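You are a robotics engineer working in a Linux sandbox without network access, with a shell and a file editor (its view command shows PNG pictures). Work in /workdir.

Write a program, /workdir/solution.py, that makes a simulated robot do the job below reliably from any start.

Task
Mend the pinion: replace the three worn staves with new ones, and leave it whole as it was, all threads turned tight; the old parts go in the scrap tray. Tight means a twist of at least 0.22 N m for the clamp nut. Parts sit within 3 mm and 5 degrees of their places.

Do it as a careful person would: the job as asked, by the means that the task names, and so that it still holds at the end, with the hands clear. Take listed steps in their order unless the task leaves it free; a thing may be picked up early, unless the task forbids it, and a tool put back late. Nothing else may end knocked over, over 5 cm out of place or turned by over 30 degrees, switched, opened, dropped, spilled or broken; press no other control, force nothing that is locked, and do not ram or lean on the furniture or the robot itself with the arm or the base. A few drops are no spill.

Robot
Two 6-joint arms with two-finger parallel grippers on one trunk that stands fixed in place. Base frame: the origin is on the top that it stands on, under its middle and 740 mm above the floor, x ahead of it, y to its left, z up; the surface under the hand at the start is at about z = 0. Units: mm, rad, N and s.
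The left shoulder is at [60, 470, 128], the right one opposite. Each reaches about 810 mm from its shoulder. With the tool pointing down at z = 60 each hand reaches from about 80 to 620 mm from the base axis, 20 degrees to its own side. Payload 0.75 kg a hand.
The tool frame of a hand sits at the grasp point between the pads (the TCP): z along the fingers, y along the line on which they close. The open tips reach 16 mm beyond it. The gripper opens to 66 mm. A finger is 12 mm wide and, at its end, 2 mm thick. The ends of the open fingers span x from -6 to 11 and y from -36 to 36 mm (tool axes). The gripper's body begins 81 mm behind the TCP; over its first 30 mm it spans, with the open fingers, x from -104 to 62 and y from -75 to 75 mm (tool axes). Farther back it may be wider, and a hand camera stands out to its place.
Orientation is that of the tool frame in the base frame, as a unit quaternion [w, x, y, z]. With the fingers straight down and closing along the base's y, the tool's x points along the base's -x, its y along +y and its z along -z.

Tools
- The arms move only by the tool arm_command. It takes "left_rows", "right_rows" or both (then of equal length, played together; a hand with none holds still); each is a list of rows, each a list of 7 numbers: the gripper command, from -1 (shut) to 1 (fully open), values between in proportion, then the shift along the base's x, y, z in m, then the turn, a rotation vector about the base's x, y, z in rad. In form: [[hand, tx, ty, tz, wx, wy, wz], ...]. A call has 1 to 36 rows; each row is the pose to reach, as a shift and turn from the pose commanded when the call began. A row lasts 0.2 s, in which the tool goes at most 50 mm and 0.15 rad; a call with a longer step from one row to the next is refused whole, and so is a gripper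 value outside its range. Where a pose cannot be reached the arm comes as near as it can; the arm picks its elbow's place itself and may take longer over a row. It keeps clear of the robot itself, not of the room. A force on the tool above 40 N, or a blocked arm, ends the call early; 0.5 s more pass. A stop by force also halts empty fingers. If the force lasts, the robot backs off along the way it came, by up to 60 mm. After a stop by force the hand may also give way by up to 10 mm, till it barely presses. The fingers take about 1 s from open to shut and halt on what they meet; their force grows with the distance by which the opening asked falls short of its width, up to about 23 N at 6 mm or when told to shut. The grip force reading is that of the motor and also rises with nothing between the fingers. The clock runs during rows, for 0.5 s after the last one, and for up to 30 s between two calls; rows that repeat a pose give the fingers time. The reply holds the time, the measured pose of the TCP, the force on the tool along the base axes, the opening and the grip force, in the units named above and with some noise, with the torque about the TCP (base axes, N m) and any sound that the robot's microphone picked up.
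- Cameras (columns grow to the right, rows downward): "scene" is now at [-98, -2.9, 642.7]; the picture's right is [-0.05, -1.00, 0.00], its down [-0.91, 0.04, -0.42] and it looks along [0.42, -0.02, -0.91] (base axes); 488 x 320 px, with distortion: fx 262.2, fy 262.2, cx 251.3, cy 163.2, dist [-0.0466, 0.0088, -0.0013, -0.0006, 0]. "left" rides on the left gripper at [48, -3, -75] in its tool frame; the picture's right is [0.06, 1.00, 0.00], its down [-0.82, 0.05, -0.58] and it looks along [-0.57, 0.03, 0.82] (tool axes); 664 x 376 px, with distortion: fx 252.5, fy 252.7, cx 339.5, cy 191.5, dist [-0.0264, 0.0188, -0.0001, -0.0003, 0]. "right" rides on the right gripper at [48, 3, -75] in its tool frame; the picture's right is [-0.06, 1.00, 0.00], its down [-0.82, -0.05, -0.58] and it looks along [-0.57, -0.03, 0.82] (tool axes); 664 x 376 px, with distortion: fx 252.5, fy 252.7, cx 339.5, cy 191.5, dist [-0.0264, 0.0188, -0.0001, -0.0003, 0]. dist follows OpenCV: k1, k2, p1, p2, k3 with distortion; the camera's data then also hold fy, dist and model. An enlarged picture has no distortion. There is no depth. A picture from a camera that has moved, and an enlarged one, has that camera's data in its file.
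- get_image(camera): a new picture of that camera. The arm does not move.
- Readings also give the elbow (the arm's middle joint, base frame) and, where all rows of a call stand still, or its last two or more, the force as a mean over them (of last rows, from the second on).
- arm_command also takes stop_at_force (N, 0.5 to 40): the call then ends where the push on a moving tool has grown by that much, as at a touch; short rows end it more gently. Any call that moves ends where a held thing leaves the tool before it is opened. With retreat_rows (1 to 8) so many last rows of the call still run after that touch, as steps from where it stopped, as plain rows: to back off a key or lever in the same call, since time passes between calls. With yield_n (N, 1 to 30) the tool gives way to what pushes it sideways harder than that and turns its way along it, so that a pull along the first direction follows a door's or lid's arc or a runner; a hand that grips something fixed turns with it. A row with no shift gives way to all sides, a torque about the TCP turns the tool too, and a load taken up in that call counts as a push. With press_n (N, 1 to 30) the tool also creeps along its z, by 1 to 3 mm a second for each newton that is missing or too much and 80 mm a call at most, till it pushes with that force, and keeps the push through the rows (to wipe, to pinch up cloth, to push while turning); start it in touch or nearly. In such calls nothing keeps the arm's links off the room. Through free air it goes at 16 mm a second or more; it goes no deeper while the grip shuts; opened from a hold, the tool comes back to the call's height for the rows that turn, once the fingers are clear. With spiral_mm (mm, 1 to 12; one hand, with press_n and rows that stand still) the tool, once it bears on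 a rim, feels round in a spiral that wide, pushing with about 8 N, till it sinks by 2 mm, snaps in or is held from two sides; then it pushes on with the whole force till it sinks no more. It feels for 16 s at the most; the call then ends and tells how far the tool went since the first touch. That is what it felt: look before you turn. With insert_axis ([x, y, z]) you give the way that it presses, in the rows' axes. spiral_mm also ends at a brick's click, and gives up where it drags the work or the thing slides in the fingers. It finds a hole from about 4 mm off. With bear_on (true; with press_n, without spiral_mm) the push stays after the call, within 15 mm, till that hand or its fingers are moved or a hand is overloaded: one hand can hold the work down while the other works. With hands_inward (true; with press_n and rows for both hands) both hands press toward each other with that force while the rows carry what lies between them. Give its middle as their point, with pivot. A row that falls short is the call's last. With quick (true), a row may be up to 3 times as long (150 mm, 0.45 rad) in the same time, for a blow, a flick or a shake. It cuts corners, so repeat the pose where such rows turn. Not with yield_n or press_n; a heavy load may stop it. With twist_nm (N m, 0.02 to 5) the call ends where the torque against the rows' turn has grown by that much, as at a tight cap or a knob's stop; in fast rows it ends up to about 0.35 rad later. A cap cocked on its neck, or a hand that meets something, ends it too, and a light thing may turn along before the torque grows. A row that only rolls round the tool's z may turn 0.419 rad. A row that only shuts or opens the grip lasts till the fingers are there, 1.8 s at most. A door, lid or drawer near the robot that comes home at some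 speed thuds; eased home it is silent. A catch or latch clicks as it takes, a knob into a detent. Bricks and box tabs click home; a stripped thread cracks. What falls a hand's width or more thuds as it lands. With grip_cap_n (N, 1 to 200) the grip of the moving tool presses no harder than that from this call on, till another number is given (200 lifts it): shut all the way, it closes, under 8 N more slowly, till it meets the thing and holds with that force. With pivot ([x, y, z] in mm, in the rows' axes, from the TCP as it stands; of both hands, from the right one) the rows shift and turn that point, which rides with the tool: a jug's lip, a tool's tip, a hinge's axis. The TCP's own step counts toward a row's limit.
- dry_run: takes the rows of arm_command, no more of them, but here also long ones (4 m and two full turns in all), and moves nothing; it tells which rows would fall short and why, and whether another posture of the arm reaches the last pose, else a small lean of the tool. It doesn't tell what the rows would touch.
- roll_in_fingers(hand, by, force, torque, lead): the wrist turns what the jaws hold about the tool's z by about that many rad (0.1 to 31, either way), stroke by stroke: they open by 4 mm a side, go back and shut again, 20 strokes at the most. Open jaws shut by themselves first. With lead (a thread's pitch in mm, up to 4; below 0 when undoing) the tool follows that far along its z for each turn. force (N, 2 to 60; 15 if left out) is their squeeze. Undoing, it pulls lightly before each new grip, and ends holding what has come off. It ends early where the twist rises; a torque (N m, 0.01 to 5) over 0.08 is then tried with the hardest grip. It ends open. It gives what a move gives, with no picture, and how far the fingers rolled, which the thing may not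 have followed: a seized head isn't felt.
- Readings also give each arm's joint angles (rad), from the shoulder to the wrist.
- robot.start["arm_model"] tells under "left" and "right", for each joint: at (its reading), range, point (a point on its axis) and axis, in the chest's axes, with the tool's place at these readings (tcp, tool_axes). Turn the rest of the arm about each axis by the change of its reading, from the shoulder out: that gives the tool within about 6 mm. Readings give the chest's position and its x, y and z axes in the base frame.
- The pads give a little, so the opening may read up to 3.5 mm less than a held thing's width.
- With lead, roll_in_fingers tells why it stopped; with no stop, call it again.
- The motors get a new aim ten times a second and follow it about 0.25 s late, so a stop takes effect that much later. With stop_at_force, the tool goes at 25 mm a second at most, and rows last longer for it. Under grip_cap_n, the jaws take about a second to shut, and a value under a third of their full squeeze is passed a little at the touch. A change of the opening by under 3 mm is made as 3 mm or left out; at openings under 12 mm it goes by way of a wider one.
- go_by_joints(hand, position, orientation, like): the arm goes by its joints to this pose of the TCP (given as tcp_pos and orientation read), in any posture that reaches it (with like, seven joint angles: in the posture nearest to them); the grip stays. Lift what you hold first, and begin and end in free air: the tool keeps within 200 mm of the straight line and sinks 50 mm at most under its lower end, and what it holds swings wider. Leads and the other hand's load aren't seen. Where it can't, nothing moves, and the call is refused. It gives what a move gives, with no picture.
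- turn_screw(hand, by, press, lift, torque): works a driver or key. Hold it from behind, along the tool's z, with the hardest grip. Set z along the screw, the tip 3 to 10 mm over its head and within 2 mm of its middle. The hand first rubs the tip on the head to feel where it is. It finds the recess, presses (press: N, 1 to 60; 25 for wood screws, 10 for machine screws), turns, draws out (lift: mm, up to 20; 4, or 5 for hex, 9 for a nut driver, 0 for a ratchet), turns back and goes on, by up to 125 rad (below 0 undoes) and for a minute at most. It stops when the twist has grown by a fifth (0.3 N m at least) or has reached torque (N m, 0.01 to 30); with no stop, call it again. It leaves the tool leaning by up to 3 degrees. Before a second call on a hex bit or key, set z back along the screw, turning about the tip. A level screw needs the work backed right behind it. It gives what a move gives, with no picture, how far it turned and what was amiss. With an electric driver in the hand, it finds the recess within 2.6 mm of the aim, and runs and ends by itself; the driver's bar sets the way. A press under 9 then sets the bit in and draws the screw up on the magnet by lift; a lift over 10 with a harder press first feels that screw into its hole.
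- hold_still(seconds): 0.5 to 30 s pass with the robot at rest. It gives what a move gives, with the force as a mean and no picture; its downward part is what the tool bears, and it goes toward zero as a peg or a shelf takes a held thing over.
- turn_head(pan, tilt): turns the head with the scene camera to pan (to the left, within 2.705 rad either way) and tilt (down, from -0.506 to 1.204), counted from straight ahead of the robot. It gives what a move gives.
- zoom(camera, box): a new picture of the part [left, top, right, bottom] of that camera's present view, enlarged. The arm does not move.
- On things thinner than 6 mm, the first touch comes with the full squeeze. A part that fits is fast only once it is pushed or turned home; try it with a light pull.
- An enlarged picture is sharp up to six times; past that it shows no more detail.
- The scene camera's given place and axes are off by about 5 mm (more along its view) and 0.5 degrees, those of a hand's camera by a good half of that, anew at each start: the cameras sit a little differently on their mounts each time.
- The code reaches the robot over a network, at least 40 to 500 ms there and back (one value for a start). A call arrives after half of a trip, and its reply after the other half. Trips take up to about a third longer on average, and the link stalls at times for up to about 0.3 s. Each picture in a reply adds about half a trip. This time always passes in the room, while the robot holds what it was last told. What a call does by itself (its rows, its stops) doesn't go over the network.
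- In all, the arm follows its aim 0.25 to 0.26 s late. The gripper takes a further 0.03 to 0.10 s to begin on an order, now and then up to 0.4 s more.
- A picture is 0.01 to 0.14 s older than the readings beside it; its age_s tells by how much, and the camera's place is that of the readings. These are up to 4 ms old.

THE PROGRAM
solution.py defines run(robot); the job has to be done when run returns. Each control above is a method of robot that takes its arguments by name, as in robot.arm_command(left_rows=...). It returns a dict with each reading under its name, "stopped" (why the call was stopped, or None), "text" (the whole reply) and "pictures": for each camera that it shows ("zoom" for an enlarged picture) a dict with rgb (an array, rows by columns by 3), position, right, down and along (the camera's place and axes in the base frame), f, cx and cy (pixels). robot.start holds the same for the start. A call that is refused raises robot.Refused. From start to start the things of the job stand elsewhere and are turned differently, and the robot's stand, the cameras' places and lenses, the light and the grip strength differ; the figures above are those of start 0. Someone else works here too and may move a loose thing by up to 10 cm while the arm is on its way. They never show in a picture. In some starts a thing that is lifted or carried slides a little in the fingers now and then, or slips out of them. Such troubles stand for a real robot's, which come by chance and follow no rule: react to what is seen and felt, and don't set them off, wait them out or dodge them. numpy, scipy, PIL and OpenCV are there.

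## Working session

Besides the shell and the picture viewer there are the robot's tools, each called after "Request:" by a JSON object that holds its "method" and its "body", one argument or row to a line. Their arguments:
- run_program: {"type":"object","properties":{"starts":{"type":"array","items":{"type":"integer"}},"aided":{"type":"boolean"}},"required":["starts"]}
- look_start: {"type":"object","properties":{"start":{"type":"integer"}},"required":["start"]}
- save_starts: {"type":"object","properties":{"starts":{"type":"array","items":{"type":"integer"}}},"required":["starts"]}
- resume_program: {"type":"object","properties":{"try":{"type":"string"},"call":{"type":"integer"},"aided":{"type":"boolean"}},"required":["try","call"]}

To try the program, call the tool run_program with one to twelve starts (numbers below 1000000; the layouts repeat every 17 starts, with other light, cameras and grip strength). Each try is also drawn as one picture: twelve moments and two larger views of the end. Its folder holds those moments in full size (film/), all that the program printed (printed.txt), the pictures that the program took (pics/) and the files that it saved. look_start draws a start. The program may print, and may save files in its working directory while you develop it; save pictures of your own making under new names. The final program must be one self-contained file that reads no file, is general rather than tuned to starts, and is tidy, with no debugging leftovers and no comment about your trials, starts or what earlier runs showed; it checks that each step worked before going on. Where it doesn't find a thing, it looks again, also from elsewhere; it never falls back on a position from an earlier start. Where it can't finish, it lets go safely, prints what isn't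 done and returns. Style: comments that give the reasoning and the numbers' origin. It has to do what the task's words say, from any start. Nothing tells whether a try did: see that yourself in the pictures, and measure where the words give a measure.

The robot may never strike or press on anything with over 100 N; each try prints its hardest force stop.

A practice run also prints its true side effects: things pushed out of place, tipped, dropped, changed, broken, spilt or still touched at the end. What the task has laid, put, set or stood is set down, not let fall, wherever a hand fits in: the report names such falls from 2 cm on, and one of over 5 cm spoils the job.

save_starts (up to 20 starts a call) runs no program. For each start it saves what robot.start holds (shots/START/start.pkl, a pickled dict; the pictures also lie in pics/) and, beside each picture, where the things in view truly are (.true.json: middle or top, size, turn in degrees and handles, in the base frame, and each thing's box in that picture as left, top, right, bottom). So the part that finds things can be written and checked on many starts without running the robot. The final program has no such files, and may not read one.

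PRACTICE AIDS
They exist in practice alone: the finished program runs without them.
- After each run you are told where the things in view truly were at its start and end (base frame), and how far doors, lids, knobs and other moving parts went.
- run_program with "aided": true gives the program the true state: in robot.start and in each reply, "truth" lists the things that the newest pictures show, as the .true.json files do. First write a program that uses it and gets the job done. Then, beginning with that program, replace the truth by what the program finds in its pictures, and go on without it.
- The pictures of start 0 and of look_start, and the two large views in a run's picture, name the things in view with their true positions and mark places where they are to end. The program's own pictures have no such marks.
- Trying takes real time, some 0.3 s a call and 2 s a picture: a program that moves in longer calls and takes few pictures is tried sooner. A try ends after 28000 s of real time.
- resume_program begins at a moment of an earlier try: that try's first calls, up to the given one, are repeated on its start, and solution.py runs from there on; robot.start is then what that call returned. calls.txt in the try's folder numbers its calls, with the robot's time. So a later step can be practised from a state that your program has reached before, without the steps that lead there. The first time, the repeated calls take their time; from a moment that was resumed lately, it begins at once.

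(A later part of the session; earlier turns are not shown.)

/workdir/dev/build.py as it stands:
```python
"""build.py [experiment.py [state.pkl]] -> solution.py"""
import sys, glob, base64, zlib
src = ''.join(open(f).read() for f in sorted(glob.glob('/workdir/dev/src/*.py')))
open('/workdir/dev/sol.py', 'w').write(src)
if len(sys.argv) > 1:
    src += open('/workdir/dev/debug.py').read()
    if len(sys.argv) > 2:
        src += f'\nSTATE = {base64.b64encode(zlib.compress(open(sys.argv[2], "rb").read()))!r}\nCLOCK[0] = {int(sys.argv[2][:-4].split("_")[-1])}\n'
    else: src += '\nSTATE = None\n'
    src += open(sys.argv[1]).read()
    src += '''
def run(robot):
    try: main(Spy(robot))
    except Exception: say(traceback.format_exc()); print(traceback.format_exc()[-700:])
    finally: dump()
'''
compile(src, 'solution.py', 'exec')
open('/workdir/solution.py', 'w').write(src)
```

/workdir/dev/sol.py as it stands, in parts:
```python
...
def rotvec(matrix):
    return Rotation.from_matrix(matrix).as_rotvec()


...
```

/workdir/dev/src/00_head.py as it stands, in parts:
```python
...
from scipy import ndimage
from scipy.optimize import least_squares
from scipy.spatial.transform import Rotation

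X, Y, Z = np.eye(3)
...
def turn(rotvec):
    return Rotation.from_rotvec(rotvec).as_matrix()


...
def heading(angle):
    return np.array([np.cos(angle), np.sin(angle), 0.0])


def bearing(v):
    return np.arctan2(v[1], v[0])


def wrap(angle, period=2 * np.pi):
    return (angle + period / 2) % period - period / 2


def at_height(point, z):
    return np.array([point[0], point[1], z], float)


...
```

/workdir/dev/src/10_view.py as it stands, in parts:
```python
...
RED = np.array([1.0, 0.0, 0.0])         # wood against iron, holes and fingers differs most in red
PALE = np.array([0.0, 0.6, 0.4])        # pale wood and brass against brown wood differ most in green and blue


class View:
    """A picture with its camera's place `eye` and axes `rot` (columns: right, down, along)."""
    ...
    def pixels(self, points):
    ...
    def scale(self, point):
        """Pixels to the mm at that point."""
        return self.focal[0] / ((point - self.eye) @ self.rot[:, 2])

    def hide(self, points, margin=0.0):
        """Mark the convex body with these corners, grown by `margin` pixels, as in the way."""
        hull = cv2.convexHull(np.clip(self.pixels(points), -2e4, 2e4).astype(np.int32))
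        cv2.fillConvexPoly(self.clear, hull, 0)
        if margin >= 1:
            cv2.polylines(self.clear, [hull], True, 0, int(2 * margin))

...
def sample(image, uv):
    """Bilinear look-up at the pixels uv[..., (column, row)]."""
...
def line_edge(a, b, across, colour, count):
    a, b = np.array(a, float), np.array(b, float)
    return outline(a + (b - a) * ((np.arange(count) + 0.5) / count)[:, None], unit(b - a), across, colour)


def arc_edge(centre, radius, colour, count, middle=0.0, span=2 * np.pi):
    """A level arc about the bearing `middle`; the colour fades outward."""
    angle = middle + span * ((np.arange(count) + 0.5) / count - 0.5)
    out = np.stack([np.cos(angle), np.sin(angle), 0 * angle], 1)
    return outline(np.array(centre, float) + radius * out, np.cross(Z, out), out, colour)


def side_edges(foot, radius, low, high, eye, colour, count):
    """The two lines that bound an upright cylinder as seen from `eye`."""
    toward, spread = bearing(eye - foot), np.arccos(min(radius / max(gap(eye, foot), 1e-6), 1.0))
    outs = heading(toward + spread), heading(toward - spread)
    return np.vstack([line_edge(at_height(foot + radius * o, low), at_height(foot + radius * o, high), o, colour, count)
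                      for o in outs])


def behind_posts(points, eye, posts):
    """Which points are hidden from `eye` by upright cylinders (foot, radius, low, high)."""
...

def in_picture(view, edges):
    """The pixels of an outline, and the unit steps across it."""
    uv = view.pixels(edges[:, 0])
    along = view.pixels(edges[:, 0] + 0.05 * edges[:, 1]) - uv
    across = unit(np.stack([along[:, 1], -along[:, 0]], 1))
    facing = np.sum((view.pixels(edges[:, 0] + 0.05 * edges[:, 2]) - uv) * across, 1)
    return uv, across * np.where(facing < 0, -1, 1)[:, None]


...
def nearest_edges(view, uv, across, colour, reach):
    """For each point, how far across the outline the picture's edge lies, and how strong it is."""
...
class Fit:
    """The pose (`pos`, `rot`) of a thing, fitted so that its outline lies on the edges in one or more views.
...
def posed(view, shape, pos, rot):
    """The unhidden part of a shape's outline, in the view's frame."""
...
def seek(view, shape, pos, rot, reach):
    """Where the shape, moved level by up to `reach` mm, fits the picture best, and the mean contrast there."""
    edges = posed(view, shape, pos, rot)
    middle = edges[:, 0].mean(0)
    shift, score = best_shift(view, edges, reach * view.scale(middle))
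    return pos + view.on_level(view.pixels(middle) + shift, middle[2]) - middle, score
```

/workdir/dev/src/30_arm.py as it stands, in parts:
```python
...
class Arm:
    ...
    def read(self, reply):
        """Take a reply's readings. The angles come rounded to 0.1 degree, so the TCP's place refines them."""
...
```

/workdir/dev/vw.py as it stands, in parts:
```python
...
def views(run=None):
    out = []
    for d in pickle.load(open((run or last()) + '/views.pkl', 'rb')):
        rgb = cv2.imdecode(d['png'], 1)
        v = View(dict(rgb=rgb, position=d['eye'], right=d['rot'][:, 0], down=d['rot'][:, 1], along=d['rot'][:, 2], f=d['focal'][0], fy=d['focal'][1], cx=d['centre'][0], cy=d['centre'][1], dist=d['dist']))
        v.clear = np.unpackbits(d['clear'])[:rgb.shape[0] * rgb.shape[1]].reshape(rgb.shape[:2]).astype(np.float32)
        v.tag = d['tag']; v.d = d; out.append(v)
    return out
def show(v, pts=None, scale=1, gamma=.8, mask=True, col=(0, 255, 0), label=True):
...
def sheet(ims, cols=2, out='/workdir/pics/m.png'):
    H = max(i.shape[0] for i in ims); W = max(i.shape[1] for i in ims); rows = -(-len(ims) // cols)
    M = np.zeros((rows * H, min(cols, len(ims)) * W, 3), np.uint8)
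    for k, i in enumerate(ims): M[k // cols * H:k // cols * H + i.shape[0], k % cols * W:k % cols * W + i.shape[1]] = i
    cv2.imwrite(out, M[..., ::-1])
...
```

View /workdir/pics/m.png

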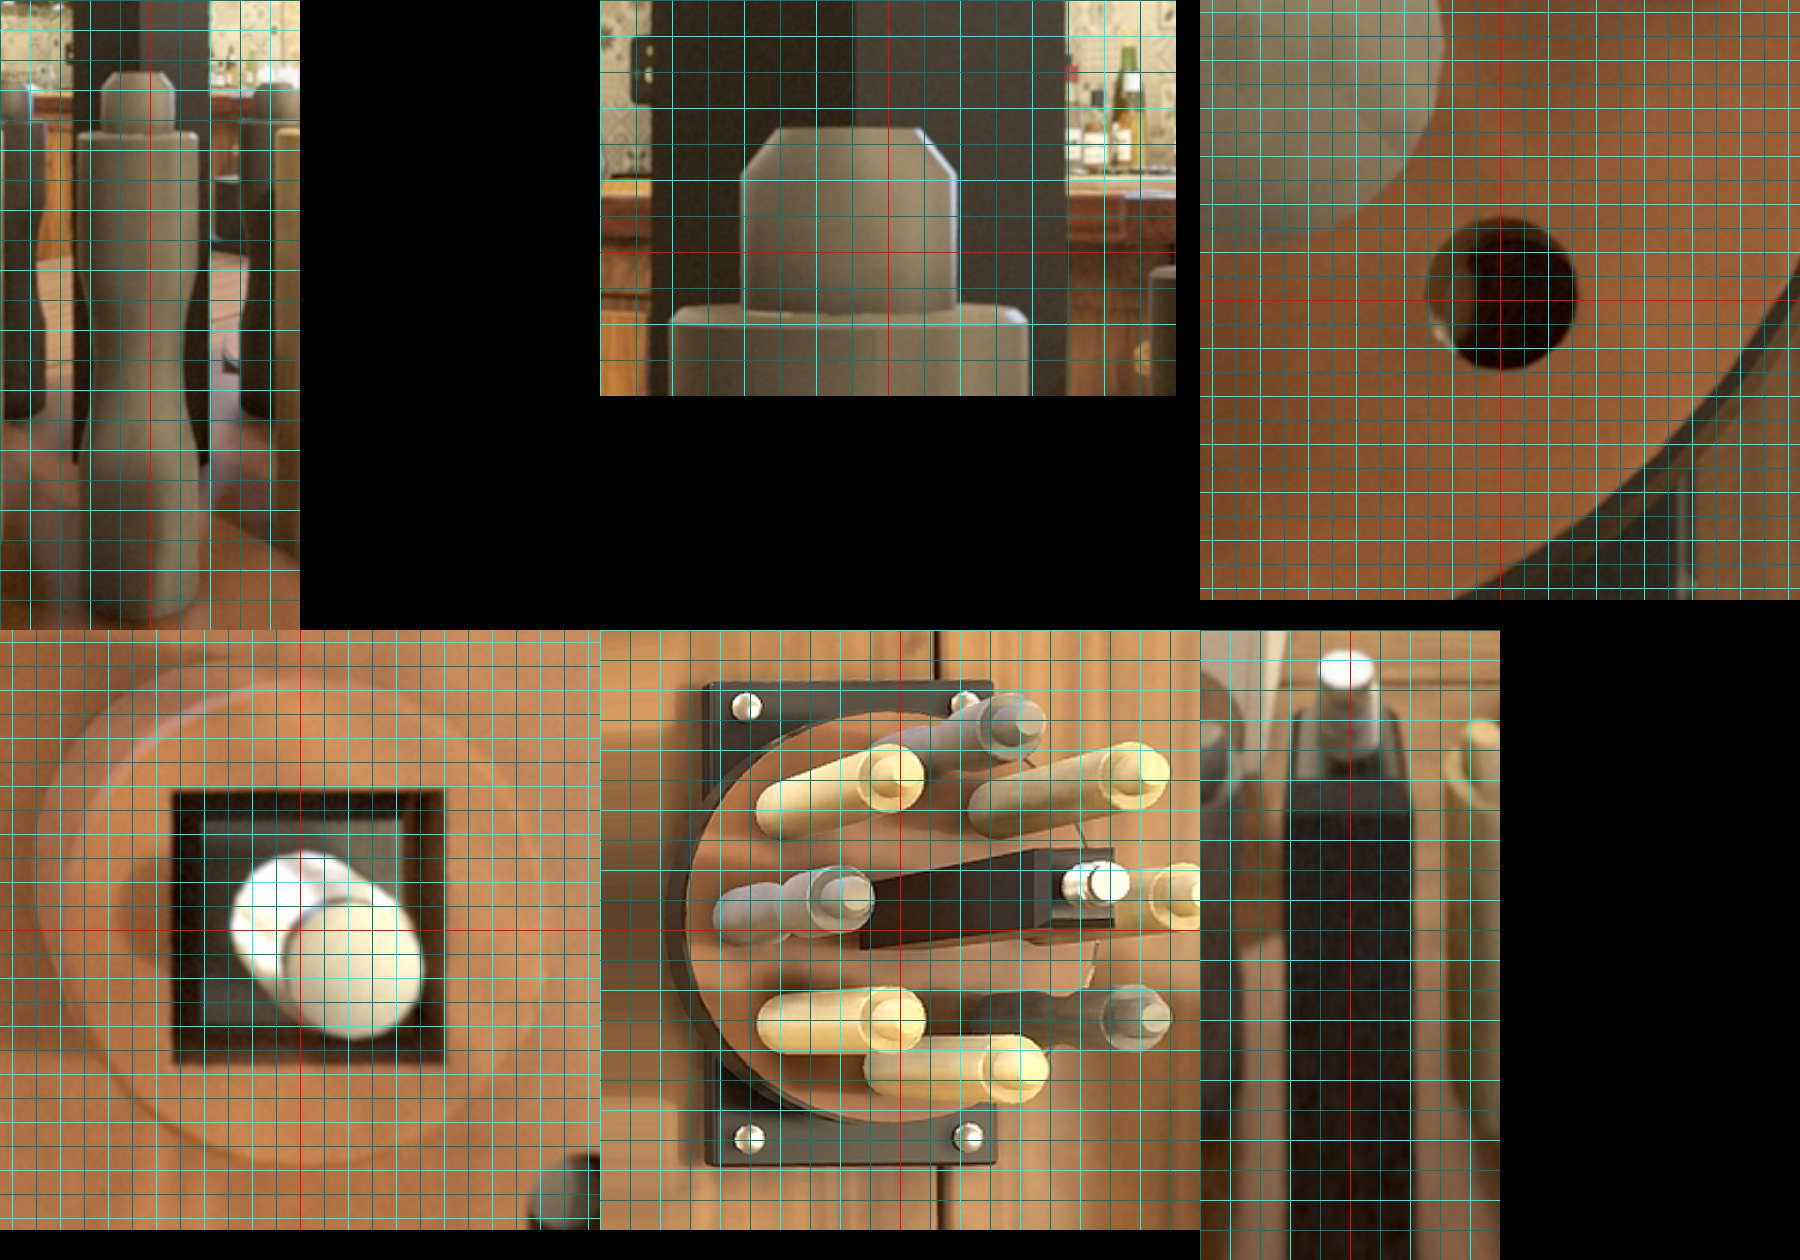

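```bash
cd /workdir
python3 - <<'EOF'
p = '/workdir/dev/src/00_head.py'
s = open(p).read()
s = s.replace("from scipy.optimize import least_squares\n", "from scipy.optimize import least_squares\nfrom scipy.spatial import ConvexHull\n")
open(p, 'w').write(s)
p = '/workdir/dev/src/10_view.py'
s = open(p).read()
s = s.replace('''PALE = np.array([0.0, 0.6, 0.4])        # pale wood and brass against brown wood differ most in green and blue
''', '''PALE = np.array([0.0, 0.6, 0.4])        # pale wood against brown wood differs most in green and blue
ANY = np.zeros(3)                       # for edges whose colours depend on the light or on what lies behind
ORIGIN, LEVEL = np.zeros(3), np.eye(3)
''')
s = s.replace('''def in_picture(view, edges):''', '''class Solid:
    """A convex body given by its corners, with an edge point for every 1.5 mm."""

    def __init__(self, corners):
        hull = ConvexHull(corners)
        self.planes, edges, faces = np.unique(hull.equations.round(6), axis=0), [], []
        for i, neighbours in enumerate(hull.neighbors):
            for j in neighbours[neighbours > i]:
                a, b = hull.points[np.intersect1d(hull.simplices[i], hull.simplices[j])]
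                normals = hull.equations[[i, j], :3]
                if normals[0] @ normals[1] < 0.999:
                    edges.append(line_edge(a, b, normals.sum(0), ANY, int(np.ceil(np.linalg.norm(b - a) / 1.5))))
                    faces += [normals] * len(edges[-1])
        self.edges, self.faces = np.vstack(edges), np.array(faces)

    def shown(self, eye):
        """Its silhouette and those creases that face the eye."""
        facing = np.sum(self.faces * (eye - self.edges[:, :1]), 2) > 0
        sharp = np.sum(self.faces[:, 0] * self.faces[:, 1], 1) < 0.85
        return self.edges[facing.any(1) & (sharp | ~facing.all(1))]

    def hides(self, points, eye):
        height = points @ self.planes[:, :3].T + self.planes[:, 3] + 0.2      # 0.2 spares its own edges
        rate = (eye - points) @ self.planes[:, :3].T + 1e-9
        crossing = -height / rate
        return np.where(rate < 0, crossing, 0).max(1).clip(0) < np.where(rate > 0, crossing, 1).min(1)


def in_picture(view, edges):''')
s += '''

def best_turn(view, shape, pos, angles):
    """That one of the angles about the vertical at which the shape fits the picture best."""
    scores = []
    for angle in angles:
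        edges = posed(view, shape, pos, turn(angle * Z))
        uv, across = in_picture(view, edges)
        strength = nearest_edges(view, uv, across, edges[:, 3], max(2.0, 0.8 * view.scale(pos)))[1]
        scores.append(np.sum(np.minimum(strength, 0.1) * sample(view.clear, uv)))
    return angles[np.argmax(scores)]


class Plan:
    """A view redrawn as a map of the level `z` around `middle`, `half` mm each way, `step` mm to the cell."""

    def __init__(self, view, middle, half, z, step=2.0):
        self.step = step
        x, y = (middle[i] + np.arange(-half[i], half[i] + step / 2, step) for i in (0, 1))
        self.points = np.stack(np.broadcast_arrays(x[:, None], y, float(z)), -1)
        uv = view.pixels(self.points)
        self.known = sample(view.clear, uv) > 0.5
        self.logs = np.log(sample(view.soft, uv)).astype(np.float32)

    def unlike_wood(self):
        """0 for the bench, rising to 1 for what is grey or green. Red over green doesn't change in a shadow."""
        redness = self.logs[..., 0] - self.logs[..., 1]
        wood = np.percentile(redness[self.known], 65)       # most of any view is bench, and that is the reddest
        return np.clip((wood - redness - 0.05) / 0.25, 0, 1)

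    def leave_out(self, point, radius):
        self.known &= np.linalg.norm((self.points - point)[..., :2], axis=-1) > radius

    def match(self, feature, stamp, size, angles, count=1):
        """The best places for a stamp, as (score, place, angle).

        stamp(x, y) is above 0 on the thing and below 0 around it; the score is the feature's mean on it less that
        around it. Cells that aren't known count against it in part.
        """
        cells = np.arange(-int(size / self.step), int(size / self.step) + 1) * self.step
        known = self.known.astype(np.float32)
        scores = []
        for angle in angles:
            c, s = np.cos(angle), np.sin(angle)
            pattern = stamp(c * cells[:, None] + s * cells, c * cells - s * cells[:, None])
            means = []
            for part, unknown in ((pattern > 0, 0.0), (pattern < 0, 0.5)):
                kernel = (part / part.sum()).astype(np.float32)
                total, share = (cv2.filter2D(image, -1, kernel, borderType=cv2.BORDER_CONSTANT)
                                for image in (feature.astype(np.float32) * known, known))
                means.append((total + 0.2 * unknown) / (share + 0.2))
            scores.append(means[0] - means[1])
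        best, which = np.max(scores, 0), np.argmax(scores, 0)
        peaks = np.argwhere(best == ndimage.maximum_filter(best, int(size / self.step)))
        peaks = sorted(map(tuple, peaks), key=lambda cell: -best[cell])[:count]
        return [(best[cell], self.points[cell], angles[which[cell]]) for cell in peaks]


def block(length, width, border):
    """The stamp of an oblong thing."""
    def stamp(x, y):
        outside = np.maximum(np.abs(x) - length / 2, np.abs(y) - width / 2)
        return (outside < 0) * 1.0 - ((outside > 2) & (outside < border))
    return stamp
'''
open(p, 'w').write(s)
EOF
cat > dev/src/20_parts.py <<'EOF'


# ---------------------------------------------------------------------------------------------------------------
# The parts. Sizes were measured in enlarged pictures; heights named _Z are above the bench.

RING = 50.0                             # the eight staves stand on this radius
STAVE_L, STAVE_R, TENON_L, TENON_R = 96.0, 10.0, 10.0, 6.0
SEAT_Z, FOOT_Z, DISC_Z = 38.0, 28.0, 114.0          # the lower disc's face; a stave's lower tip; the top disc's underside
DISC_R, DISC_THICK, HOLE_R = 68.5, 15.0, 6.5        # a disc's wooden face, within its iron band
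HUB_R, HUB_TOP, SQUARE = 20.0, 38.0, 22.6           # the top disc's hub, from the disc's underside, and its hole
NUT_Z, STUD_Z = 152.0, 164.0            # the nut's base when it is home; the tip of the thread
PITCH = 1.5
RACK, RACK_FOOT_Z, RACK_PITCH = (180.0, 80.0), 6.0, 60.0
TRAY, TRAY_RIM_Z, TRAY_FLOOR_Z = (170.0, 130.0), 35.0, 4.0


def hole_place(k):
    return RING * heading(k * np.pi / 4)


def disc_shape(eye):
    """The top disc about the middle of its underside: its rim, and the seven holes that show (none does at 0)."""
    face = DISC_THICK * Z
    edges = np.vstack([arc_edge(face, DISC_R, RED, 120)] +
                      [arc_edge(face + hole_place(k), HOLE_R, -RED, 20) for k in range(1, 8)])
    return edges, behind_posts(edges[:, 0], eye, [(ORIGIN, HUB_R + 1, 0, HUB_TOP + 12)])


def bare_disc_shape(eye):
    """The same without the nut, when the square hole in its hub shows as well."""
    edges, hidden = disc_shape(eye)
    sides = [line_edge(HUB_TOP * Z + SQUARE / 2 * (out - along), HUB_TOP * Z + SQUARE / 2 * (out + along), out, -RED, 14)
             for out, along in ((X, Y), (-X, Y), (Y, X), (-Y, X))]
    return np.vstack([edges] + sides), np.r_[hidden, np.zeros(4 * 14, bool)]


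def disc_rim(eye):
    return arc_edge(DISC_THICK * Z, DISC_R, RED, 120), np.zeros(120, bool)


def holes_stamp(x, y):
    angle = wrap(np.arctan2(y, x), np.pi / 4)
    away = np.hypot(np.hypot(x, y) * np.cos(angle) - RING, np.hypot(x, y) * np.sin(angle))
    return (away < HOLE_R - 1) * 1.0 - ((away > HOLE_R + 3) & (away < 16))


WING = [(7.5, 12.5), (18, 25), (23, 25), (27, 21.5), (27, 12), (17, 3), (7.5, 3)]      # radius and height
NUT = [Solid([r * heading(a) + z * Z for r, z in ((16.7, 0), (16.7, 3), (9.3, 12)) for a in np.arange(24) * np.pi / 12]),
       *(Solid([(s * r, y, z) for r, z in WING for y in (-2.3, 2.3)]) for s in (-1, 1))]


def nut_shape(eye):
    """The wing nut about the middle of its base, wings along x."""
    edges = np.vstack([solid.shown(eye) for solid in NUT] + [arc_edge(12 * Z, 5.8, ANY, 30)])
    return edges, np.any([solid.hides(edges[:, 0], eye) for solid in NUT], 0)


def nut_core(eye):
    """What of the nut looks the same however it is turned: its dark bore, and the flat round that."""
    edges = np.vstack([arc_edge(12 * Z, 5.8, -RED, 30), arc_edge(12 * Z, 9.3, ANY, 20),
                       arc_edge(3 * Z, 16.7, ANY, 20, bearing(eye), np.pi)])
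    return edges, np.zeros(len(edges), bool)


def stave_posts(foot):
    return [(foot, STAVE_R, foot[2] + TENON_L, foot[2] + STAVE_L - TENON_L), (foot, TENON_R, foot[2], foot[2] + STAVE_L)]


def stave_edges(foot, eye, colour):
    """An upright stave's outline, without the middle of its sides, which wear has narrowed on the old ones."""
    low, high, toward = foot[2] + TENON_L, foot[2] + STAVE_L - TENON_L, bearing(eye - foot)
    return np.vstack([side_edges(foot, STAVE_R, low, low + 20, eye, colour, 8),
                      side_edges(foot, STAVE_R, high - 20, high, eye, colour, 10),
                      arc_edge(at_height(foot, low), STAVE_R - 0.2, colour, 14, toward, 2.8),
                      arc_edge(at_height(foot, high), STAVE_R - 0.2, ANY, 14, toward, 2.8),
                      arc_edge(at_height(foot, high), STAVE_R - 0.2, colour, 14, toward + np.pi, 2.8),
                      arc_edge(at_height(foot, foot[2] + STAVE_L), 4.0, ANY, 16)])


def in_shadow_of(posts, edges, eye):
    """Which edge points the posts hide; they are taken a little thin so as to spare their own edges."""
    return behind_posts(edges[:, 0], eye, [(foot, r - 0.6, low + 0.3, high - 0.3) for foot, r, low, high in posts])


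def stave_shape(colour):
    """One stave about its lower tip."""
    def shape(eye):
        edges = stave_edges(ORIGIN, eye, colour)
        return edges, in_shadow_of(stave_posts(ORIGIN), edges, eye)
    return shape


def cage_posts(filled):
    """The opened pinion's staves and arbor about its foot."""
    arbor = [(ORIGIN, 14.0, 0.0, 150.0), (ORIGIN, 5.0, 0.0, STUD_Z)]
    return arbor + [post for k in filled for post in stave_posts(hole_place(k) + FOOT_Z * Z)]


def cage_shape(filled):
    """The opened pinion about its foot: the lower disc's rim, the staves in the holes `filled`, the other holes."""
    def shape(eye):
        edges = np.vstack([arc_edge(SEAT_Z * Z, DISC_R, RED, 160)] +
                          [stave_edges(hole_place(k) + FOOT_Z * Z, eye, ANY) if k in filled else
                           arc_edge(hole_place(k) + SEAT_Z * Z, HOLE_R - 0.1, -RED, 40) for k in range(8)])
        return edges, in_shadow_of(cage_posts(filled), edges, eye)
    return shape
EOF
python3 dev/build.py
cat > dev/t1.py <<'EOF'
from vw import *
import json, time
def things(n):
    f = glob.glob(f'/workdir/shots/{n}/pics/*scene.true.json')[0]; d = json.load(open(f)); return d if isinstance(d, list) else d.get('things', d)
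ims = []
for n in range(34):
    st = pickle.load(open(f'/workdir/shots/{n}/start.pkl', 'rb')); v = View(st['pictures']['scene']); T = {t['name']: t for t in things(n)}
    c = lambda k: np.array(T[k].get('centre', T[k].get('middle')))[:2] if k in T else np.zeros(2)
    t0 = time.time()
    P = Plan(v, [280, 0], [260, 400], 129)
    red = P.logs[..., 0]; dark = np.clip((ndimage.grey_closing(red, 11) - red) / .3, 0, 1)
    cand = P.match(dark, holes_stamp, 68, np.radians(np.arange(0, 45, 5)), 3)
    C = at_height(cand[0][1], 0)
    out = f'{n} ' + ' '.join(f'{s:.2f}:{np.linalg.norm(p[:2] - c("top disc")):.0f}' for s, p, a in cand)
    for name, size, z in (('stave rack', RACK, 10), ('scrap tray', TRAY, 28)):
        P = Plan(v, [260, 0], [300, 480], z, 3.0)
        f = P.unlike_wood(); P.leave_out(C, 95); P.leave_out(ORIGIN, 70)
        cand = P.match(f, block(*size, 22), 135, np.radians(np.arange(0, 180, 5)), 3)
        out += f' | {name[6:]} ' + ' '.join(f'{s:.2f}:{np.linalg.norm(p[:2] - c(name)):.0f}' for s, p, a in cand) + f' yaw {np.degrees(wrap(cand[0][2] - np.radians(T[name]["yaw"]), np.pi)):.0f}' if name in T else ' | none'
    print(out, f'{time.time() - t0:.1f}s')
    ims.append(np.dstack([(f * P.known * 255).astype(np.uint8)[::-1, ::-1]] * 3))
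sheet(ims, 6)
EOF
cd dev && python3 t1.py
```

```text
0 0.59:6 0.22:464 0.20:64 | rack 0.58:9 0.45:475 0.38:717 yaw -1 | tray 0.62:5 0.50:286 0.45:639 yaw 3 1.2s
1 0.59:2 0.38:40 0.25:88 | rack 0.55:6 0.46:519 0.38:356 yaw -2 | tray 0.64:1 0.51:222 0.48:707 yaw 1 1.1s
2 0.58:4 0.25:239 0.22:531 | rack 0.52:5 0.47:491 0.38:702 yaw -2 | none 1.1s
3 0.58:12 0.24:67 0.18:297 | rack 0.56:4 0.51:518 0.38:711 yaw 0 | tray 0.61:10 0.49:223 0.41:492 yaw 0 1.1s
4 0.58:7 0.27:76 0.25:77 | rack 0.59:18 0.49:436 0.38:721 yaw -1 | tray 0.63:5 0.50:347 0.44:401 yaw -1 1.1s
5 0.58:6 0.22:268 0.22:88 | rack 0.63:2 0.45:521 0.38:694 yaw 1 | tray 0.58:6 0.49:314 0.43:678 yaw 0 1.1s
6 0.59:2 0.22:72 0.21:85 | rack 0.56:9 0.47:530 0.39:699 yaw 3 | tray 0.66:5 0.49:240 0.42:670 yaw 0 1.1s
7 0.58:9 0.22:64 0.22:462 | rack 0.60:5 0.46:512 0.37:664 yaw 0 | tray 0.63:9 0.50:251 0.42:517 yaw -1 1.1s
8 0.52:6 0.28:46 0.18:69 | rack 0.61:10 0.44:466 0.40:264 yaw -1 | tray 0.58:4 0.51:239 0.46:710 yaw 3 1.1s
9 0.58:8 0.26:63 0.23:89 | rack 0.62:6 0.46:533 0.38:537 yaw -1 | tray 0.64:9 0.49:226 0.43:746 yaw -2 1.1s
10 0.59:4 0.22:74 0.21:89 | rack 0.57:5 0.45:493 0.38:708 yaw -2 | tray 0.64:6 0.51:252 0.45:655 yaw -2 1.1s
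11 0.58:11 0.33:30 0.24:349 | rack 0.56:10 0.47:560 0.38:743 yaw -2 | tray 0.55:9 0.47:288 0.39:714 yaw -4 1.1s
12 0.56:5 0.25:95 0.21:73 | rack 0.56:9 0.47:544 0.38:720 yaw 1 | tray 0.62:5 0.50:278 0.43:702 yaw 1 1.1s
13 0.59:10 0.27:73 0.22:248 | rack 0.58:9 0.45:497 0.39:745 yaw -2 | tray 0.58:15 0.48:308 0.45:635 yaw -1 1.1s
14 0.53:14 0.21:80 0.18:67 | rack 0.58:11 0.44:435 0.38:424 yaw -2 | tray 0.61:13 0.49:276 0.45:670 yaw 0 1.1s
15 0.58:8 0.22:95 0.20:256 | rack 0.62:1 0.45:365 0.39:607 yaw 0 | none 1.0s
16 0.56:4 0.24:316 0.22:66 | rack 0.59:4 0.46:523 0.39:659 yaw 0 | tray 0.59:1 0.51:236 0.45:706 yaw 1 1.1s
17 0.58:3 0.39:44 0.24:467 | rack 0.56:10 0.44:484 0.38:729 yaw -1 | tray 0.59:4 0.52:297 0.47:642 yaw 3 1.0s
18 0.59:4 0.21:94 0.20:332 | rack 0.54:11 0.46:524 0.37:714 yaw 3 | tray 0.64:4 0.49:228 0.41:713 yaw 1 1.1s
19 0.54:5 0.21:238 0.21:536 | rack 0.52:2 0.47:488 0.39:762 yaw -2 | none 1.0s
20 0.58:8 0.23:83 0.21:76 | rack 0.52:4 0.48:536 0.43:742 yaw 0 | tray 0.56:14 0.50:250 0.42:650 yaw 0 1.0s
21 0.57:4 0.24:72 0.23:90 | rack 0.55:6 0.45:435 0.38:719 yaw -1 | tray 0.61:5 0.52:342 0.44:636 yaw -1 1.1s
22 0.58:4 0.20:64 0.19:90 | rack 0.62:6 0.45:523 0.39:704 yaw 2 | tray 0.62:6 0.50:331 0.43:673 yaw 0 1.1s
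23 0.60:5 0.22:209 0.21:66 | rack 0.55:10 0.49:523 0.37:696 yaw 3 | tray 0.64:4 0.52:245 0.39:692 yaw 0 1.0s
24 0.59:4 0.23:66 0.19:471 | rack 0.61:3 0.46:520 0.38:671 yaw 0 | tray 0.61:4 0.49:255 0.44:703 yaw -1 1.0s
25 0.55:9 0.26:62 0.24:83 | rack 0.60:7 0.46:429 0.38:589 yaw -1 | tray 0.64:7 0.48:220 0.40:445 yaw 3 1.1s
26 0.47:5 0.29:42 0.24:97 | rack 0.63:4 0.48:529 0.40:658 yaw -1 | tray 0.65:8 0.54:226 0.47:747 yaw -3 1.0s
27 0.59:11 0.26:343 0.22:67 | rack 0.58:10 0.45:482 0.38:696 yaw -2 | tray 0.65:10 0.49:235 0.43:664 yaw -2 1.1s
28 0.58:12 0.22:82 0.21:62 | rack 0.56:10 0.46:551 0.38:730 yaw -2 | tray 0.55:9 0.49:281 0.42:721 yaw -4 1.0s
29 0.54:12 0.25:83 0.22:60 | rack 0.55:9 0.42:550 0.40:722 yaw 1 | tray 0.56:6 0.52:273 0.52:272 yaw 1 1.0s
30 0.60:5 0.24:62 0.22:234 | rack 0.56:7 0.47:490 0.38:311 yaw -2 | tray 0.59:6 0.54:302 0.45:651 yaw -1 1.0s
31 0.54:13 0.22:86 0.20:73 | rack 0.58:12 0.44:431 0.38:416 yaw -2 | tray 0.60:12 0.50:289 0.42:685 yaw 0 1.0s
32 0.60:7 0.29:63 0.23:95 | rack 0.64:8 0.47:350 0.37:245 yaw 0 | none 1.0s
33 0.57:9 0.23:89 0.22:254 | rack 0.57:8 0.46:521 0.38:657 yaw 0 | tray 0.55:9 0.48:228 0.40:489 yaw 1 1.0s
```

View /workdir/pics/m.png

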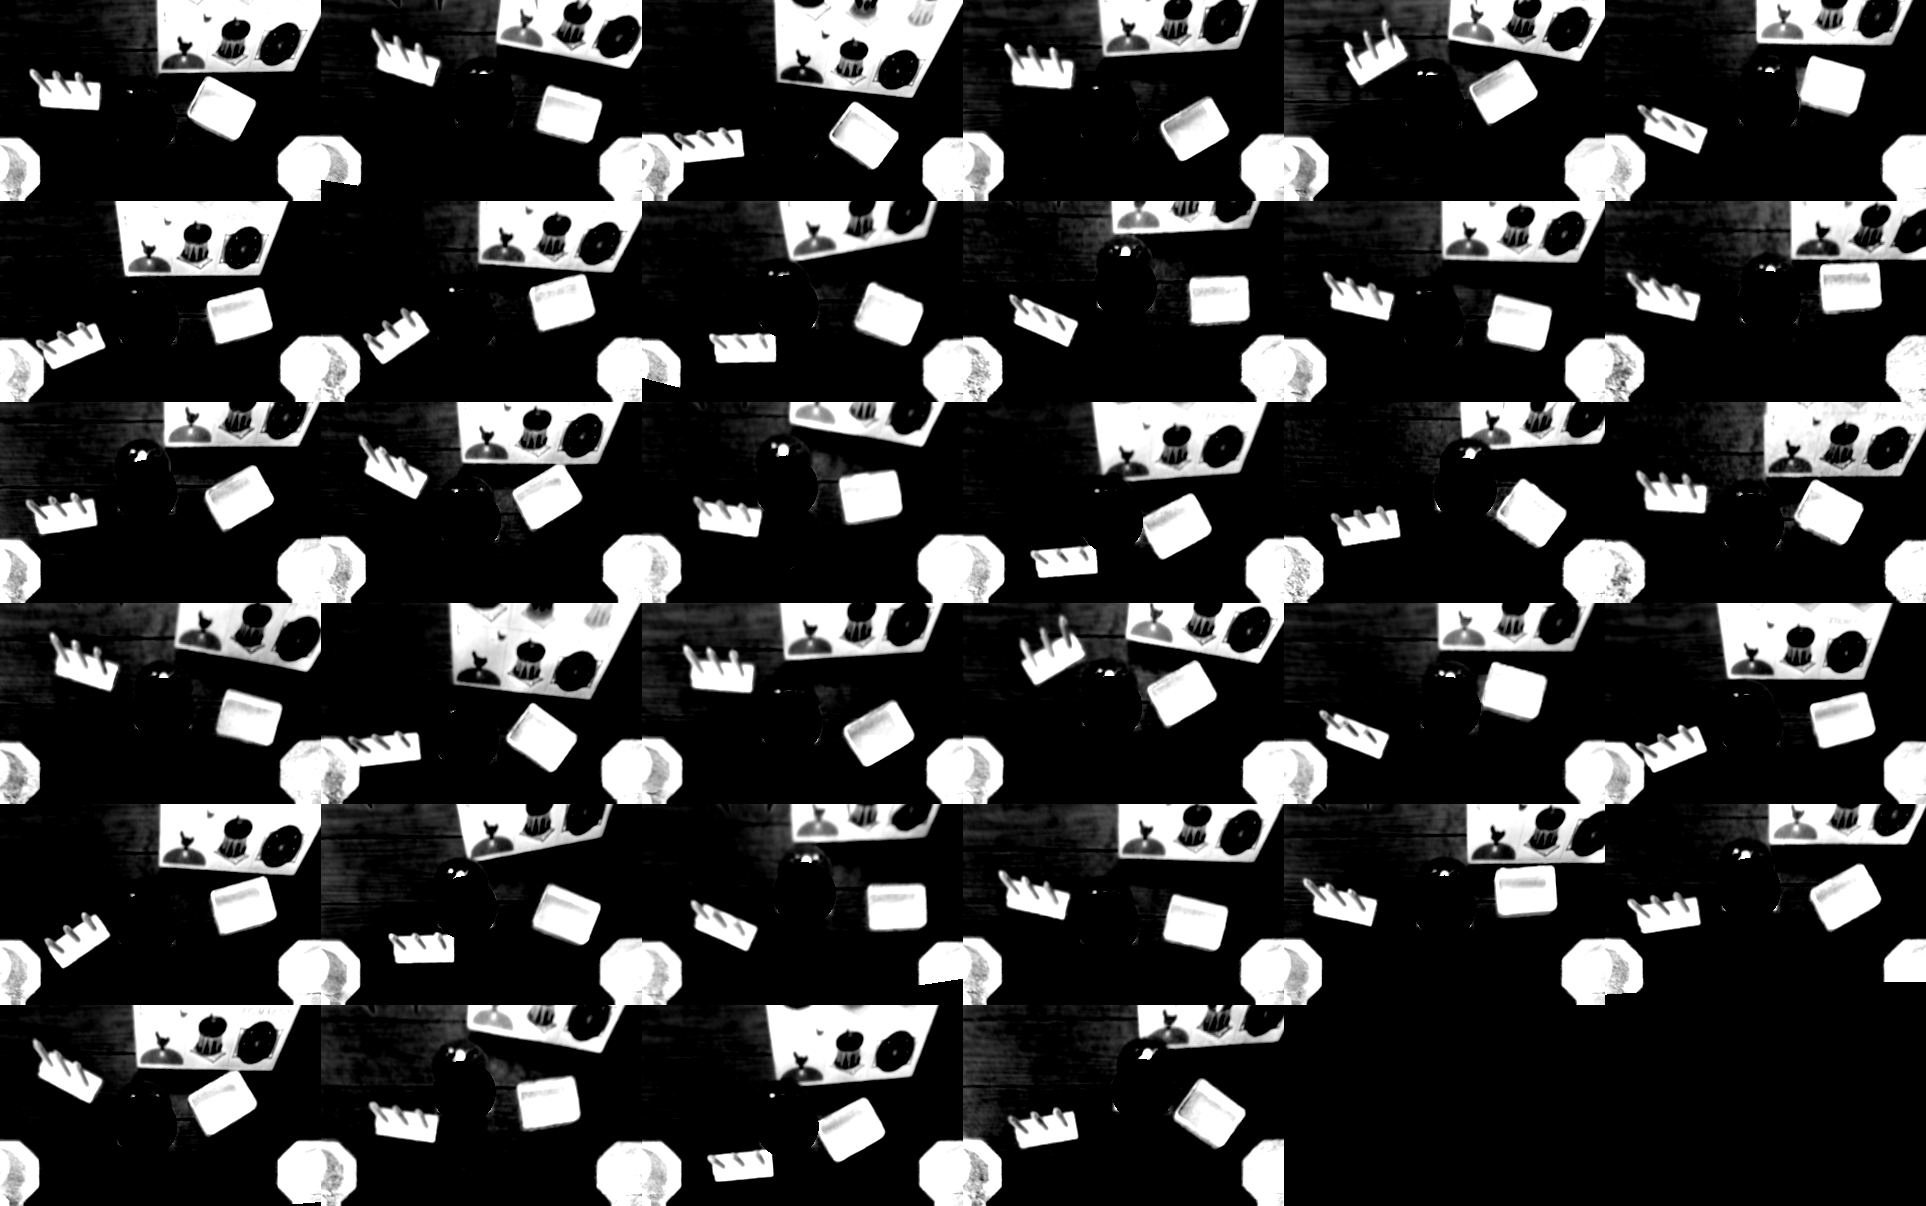

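```bash
cd /workdir && python3 - <<'EOF'
p = '/workdir/dev/src/10_view.py'
s = open(p).read()
s = s.replace("scores.append(means[0] - means[1])", "scores.append(means[0] - 1.5 * means[1])")
s = s.replace("""the score is the feature's mean on it less that
        around it. Cells that aren't known count against it in part.""", """the score is the feature's mean on it less 1.5
        times that around it, so that a corner of something larger scores low. Unknown cells count a little against.""")
s = s.replace("((pattern > 0, 0.0), (pattern < 0, 0.5))", "((pattern > 0, 0.0), (pattern < 0, 0.6))")
s = s.replace("(total + 0.2 * unknown) / (share + 0.2)", "(total + 0.1 * unknown) / (share + 0.1)")
open(p, 'w').write(s)
p = '/workdir/dev/t1.py'
s = open(p).read()
s = s.replace("P.leave_out(ORIGIN, 70)", "P.leave_out(ORIGIN, 70); P.leave_out([60, 470, 0], 100); P.leave_out([60, -470, 0], 100)")
s = s.replace("[260, 0], [300, 480]", "[320, 0], [360, 480]")
open(p, 'w').write(s)
EOF
python3 dev/build.py; cd dev; python3 t1.py | awk 'NR%3==1 || NR==30'
cat > t2.py <<'EOF'
from vw import *
import time
C = np.array([195, 40, 0.])
V = {}
for r in ('010', '011', '017', '018'): V.update({r + v.tag + str(v.d['call']): v for v in views(f'/workdir/runs/{r}_start0')})
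ims = []
def rep(k, v, shape, f, ref):
    print(k, f.pos - ref, np.degrees(rotvec(f.rot)), f'share {f.share:.2f} n {f.count}', 'spread', f.spread * [1, 1, 1, 57, 57, 57]); ims.append(show(v, posed(v, shape, f.pos, f.rot), .9))
for k, ref in (('010nut025', C + 152 * Z), ('011over68', C + 152 * Z), ('017nuttable168', np.array([399, 148, 0.])), ('017nuttable170', np.array([399, 148, 0.]))):
    v = V[k]; t = time.time(); pos, sc = seek(v, nut_core, ref + [8, -6, 0], LEVEL, 20); yaw = best_turn(v, nut_shape, pos, np.radians(np.arange(0, 180, 4)))
    f = Fit([v], nut_shape, pos, turn(yaw * Z), [3, 3, 3, .01, .01, .1], 2); print(sc, pos - ref, time.time() - t); rep(k, v, nut_shape, f, ref)
for k, ref in (('017dischand181', C + 114 * Z), ('017dischand198', np.array([194, 40, 181.])), ('017disctable214', np.array([147, 233, 0.])), ('017disctable216', np.array([147, 233, 0.]))):
    v = V[k]; t = time.time(); pos, sc = seek(v, disc_rim, ref + [8, -6, 0], LEVEL, 20); yaw = best_turn(v, bare_disc_shape, pos, np.radians(np.arange(0, 360, 3)))
    f = Fit([v], bare_disc_shape, pos, turn(yaw * Z), [3, 3, 4, .03, .03, .1], 3); print(sc, pos - ref, time.time() - t); rep(k, v, bare_disc_shape, f, ref)
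for k, filled in (('017open225', range(8)), ('018over255', range(8)), ('018lifted266', range(7)), ('018high269', range(7))):
    v = V[k]; sh = cage_shape(list(filled))
    if 'lifted' in k or 'high' in k:
        foot = v.eye * 0 + [230, 5 if 'lifted' in k else 3, 58 if 'lifted' in k else 134]
        g = Fit([v], stave_shape(ANY), foot, LEVEL, [3, 3, 4, .05, .05, .001], 3); rep(k, v, stave_shape(ANY), g, foot)
        v.hide([g.pos + g.rot @ (11 * heading(a) + z * Z) for a in np.arange(12) * np.pi / 6 for z in (9, 97)], 3)
    f = Fit([v], sh, C, LEVEL, [3, 3, 3, .01, .01, .02], 3); rep(k, v, sh, f, C)
v = V['018over255']; foot = C + hole_place(7) + 28 * Z; g = Fit([v], stave_shape(ANY), foot, LEVEL, [3, 3, 3, .01, .01, .001], 3); rep('over', v, stave_shape(ANY), g, foot)
sheet(ims, 3)
EOF
python3 t2.py
```

```text
0 0.62:6 0.14:135 0.13:78 | rack 0.59:9 0.35:453 0.17:735 yaw -1 | tray 0.65:5 0.43:460 0.29:298 yaw 3 1.2s
3 0.61:12 0.20:67 0.12:92 | rack 0.56:4 0.45:518 0.21:695 yaw 5 | tray 0.64:10 0.43:492 0.28:229 yaw 0 1.2s
6 0.62:2 0.15:72 0.14:100 | rack 0.56:9 0.40:530 0.19:751 yaw 3 | tray 0.70:5 0.37:508 0.19:251 yaw 0 1.1s
9 0.60:8 0.20:63 0.14:89 | rack 0.66:6 0.39:533 0.19:809 yaw -1 | tray 0.67:9 0.39:525 0.25:240 yaw -2 1.2s
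12 0.58:5 0.16:96 0.15:87 | rack 0.58:9 0.39:544 0.19:730 yaw 1 | tray 0.63:5 0.42:526 0.29:292 yaw 1 1.2s
15 0.60:8 0.15:500 0.14:96 | rack 0.64:1 0.35:365 0.17:757 yaw 0 | none 1.1s
18 0.62:4 0.13:96 0.13:392 | rack 0.54:11 0.39:524 0.12:608 yaw 3 | tray 0.67:4 0.42:506 0.18:244 yaw 1 1.1s
21 0.59:4 0.16:90 0.13:88 | rack 0.55:6 0.36:435 0.15:571 yaw -1 | tray 0.63:5 0.42:410 0.23:357 yaw -1 1.1s
24 0.62:4 0.17:66 0.14:92 | rack 0.63:3 0.39:520 0.13:673 yaw 0 | tray 0.62:4 0.44:512 0.27:269 yaw -1 1.1s
27 0.63:11 0.19:340 0.16:67 | rack 0.59:10 0.38:482 0.18:692 yaw -2 | tray 0.69:7 0.41:481 0.29:246 yaw -2 1.1s
29 0.55:12 0.15:86 0.14:60 | rack 0.55:9 0.32:550 0.16:694 yaw 1 | tray 0.55:6 0.42:532 0.13:272 yaw 1 1.1s
30 0.64:5 0.15:343 0.14:62 | rack 0.57:7 0.38:490 0.20:709 yaw -2 | tray 0.59:6 0.42:471 0.31:300 yaw -1 1.1s
33 0.59:9 0.13:89 0.13:87 | rack 0.58:8 0.37:524 0.22:494 yaw 0 | tray 0.52:9 0.42:490 0.21:243 yaw 1 1.1s
0.1393874728928951 [0.43 5.68 0.  ] 0.18296456336975098
010nut025 [ 0.75  2.68 -3.99] [-1.28 -0.33 89.85] share 0.32 n 98 spread [0.03 0.11 0.13 0.1  0.1  0.06]
0.2501487225197465 [ 1.3  -0.84  0.  ] 0.1500868797302246
011over68 [ 1.79 -1.06 -0.43] [-1.43 -0.66 90.23] share 0.41 n 123 spread [0.05 0.06 0.1  0.19 0.11 0.11]
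0.19540633857637235 [-1.23  3.48  0.  ] 0.14893841743469238
017nuttable168 [-1.17  3.33  0.62] [ 0.53 -1.82 40.56] share 0.28 n 84 spread [0.07 0.06 0.16 0.16 0.16 0.12]
0.27877154311466956 [-1.38  3.03 -0.  ] 0.11644649505615234
017nuttable170 [-1.05  2.49 -0.66] [-0.33 -0.15 41.76] share 0.45 n 140 spread [0.16 0.13 0.89 0.4  0.43 0.31]
0.048888254450954065 [ 5.62 -1.27  0.  ] 0.29192543029785156
017dischand181 [ 5.05 -0.91 -1.08] [-0.17  2.89 -9.02] share 0.23 n 39 spread [0.16 0.1  0.19 0.11 0.16 0.25]
0.04607302023706884 [ 5.88 -1.49  0.  ] 0.2801949977874756
017dischand198 [ 4.83 -1.   -1.12] [ -1.13   2.17 -44.38] share 0.21 n 38 spread [0.11 0.1  0.14 0.16 0.21 0.2 ]
0.09954512940625178 [ 2.94 -1.51  0.  ] 0.28365015983581543
017disctable214 [-0.    0.09  0.4 ] [ 0.02  2.83 -1.14] share 0.53 n 136 spread [0.14 0.06 0.17 0.1  0.2  0.18]
0.17944991328036258 [-0.47 -1.45  0.  ] 0.2660517692565918
017disctable216 [-2.51 -0.08 -0.33] [0.33 0.35 0.1 ] share 0.86 n 240 spread [0.09 0.08 0.25 0.19 0.2  0.12]
017open225 [-0.04  0.5  -0.22] [0.28 0.22 0.11] share 0.74 n 440 spread [0.08 0.08 0.09 0.05 0.05 0.04]
018over255 [-0.46  0.68 -1.2 ] [0.24 0.1  0.12] share 0.86 n 255 spread [0.04 0.04 0.11 0.03 0.03 0.04]
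018lifted266 [-0.13 -0.8  -1.66] [-0.73 -0.65  0.  ] share 0.74 n 43 spread [0.06 0.07 0.26 0.07 0.07 0.06]
018lifted266 [-0.78  0.06 -1.21] [0.15 0.15 0.09] share 0.98 n 161 spread [0.05 0.05 0.13 0.05 0.04 0.06]
018high269 [ 0.6   0.86 -2.59] [-0.17 -0.85  0.  ] share 0.76 n 44 spread [0.08 0.07 0.29 0.07 0.08 0.06]
018high269 [ 0.04  0.77 -1.  ] [ 0.15  0.09 -0.09] share 0.86 n 312 spread [0.05 0.05 0.14 0.04 0.04 0.04]
over [-0.12  0.4   0.35] [0.26 0.13 0.  ] share 0.89 n 82 spread [0.07 0.08 0.31 0.08 0.07 0.06]
```

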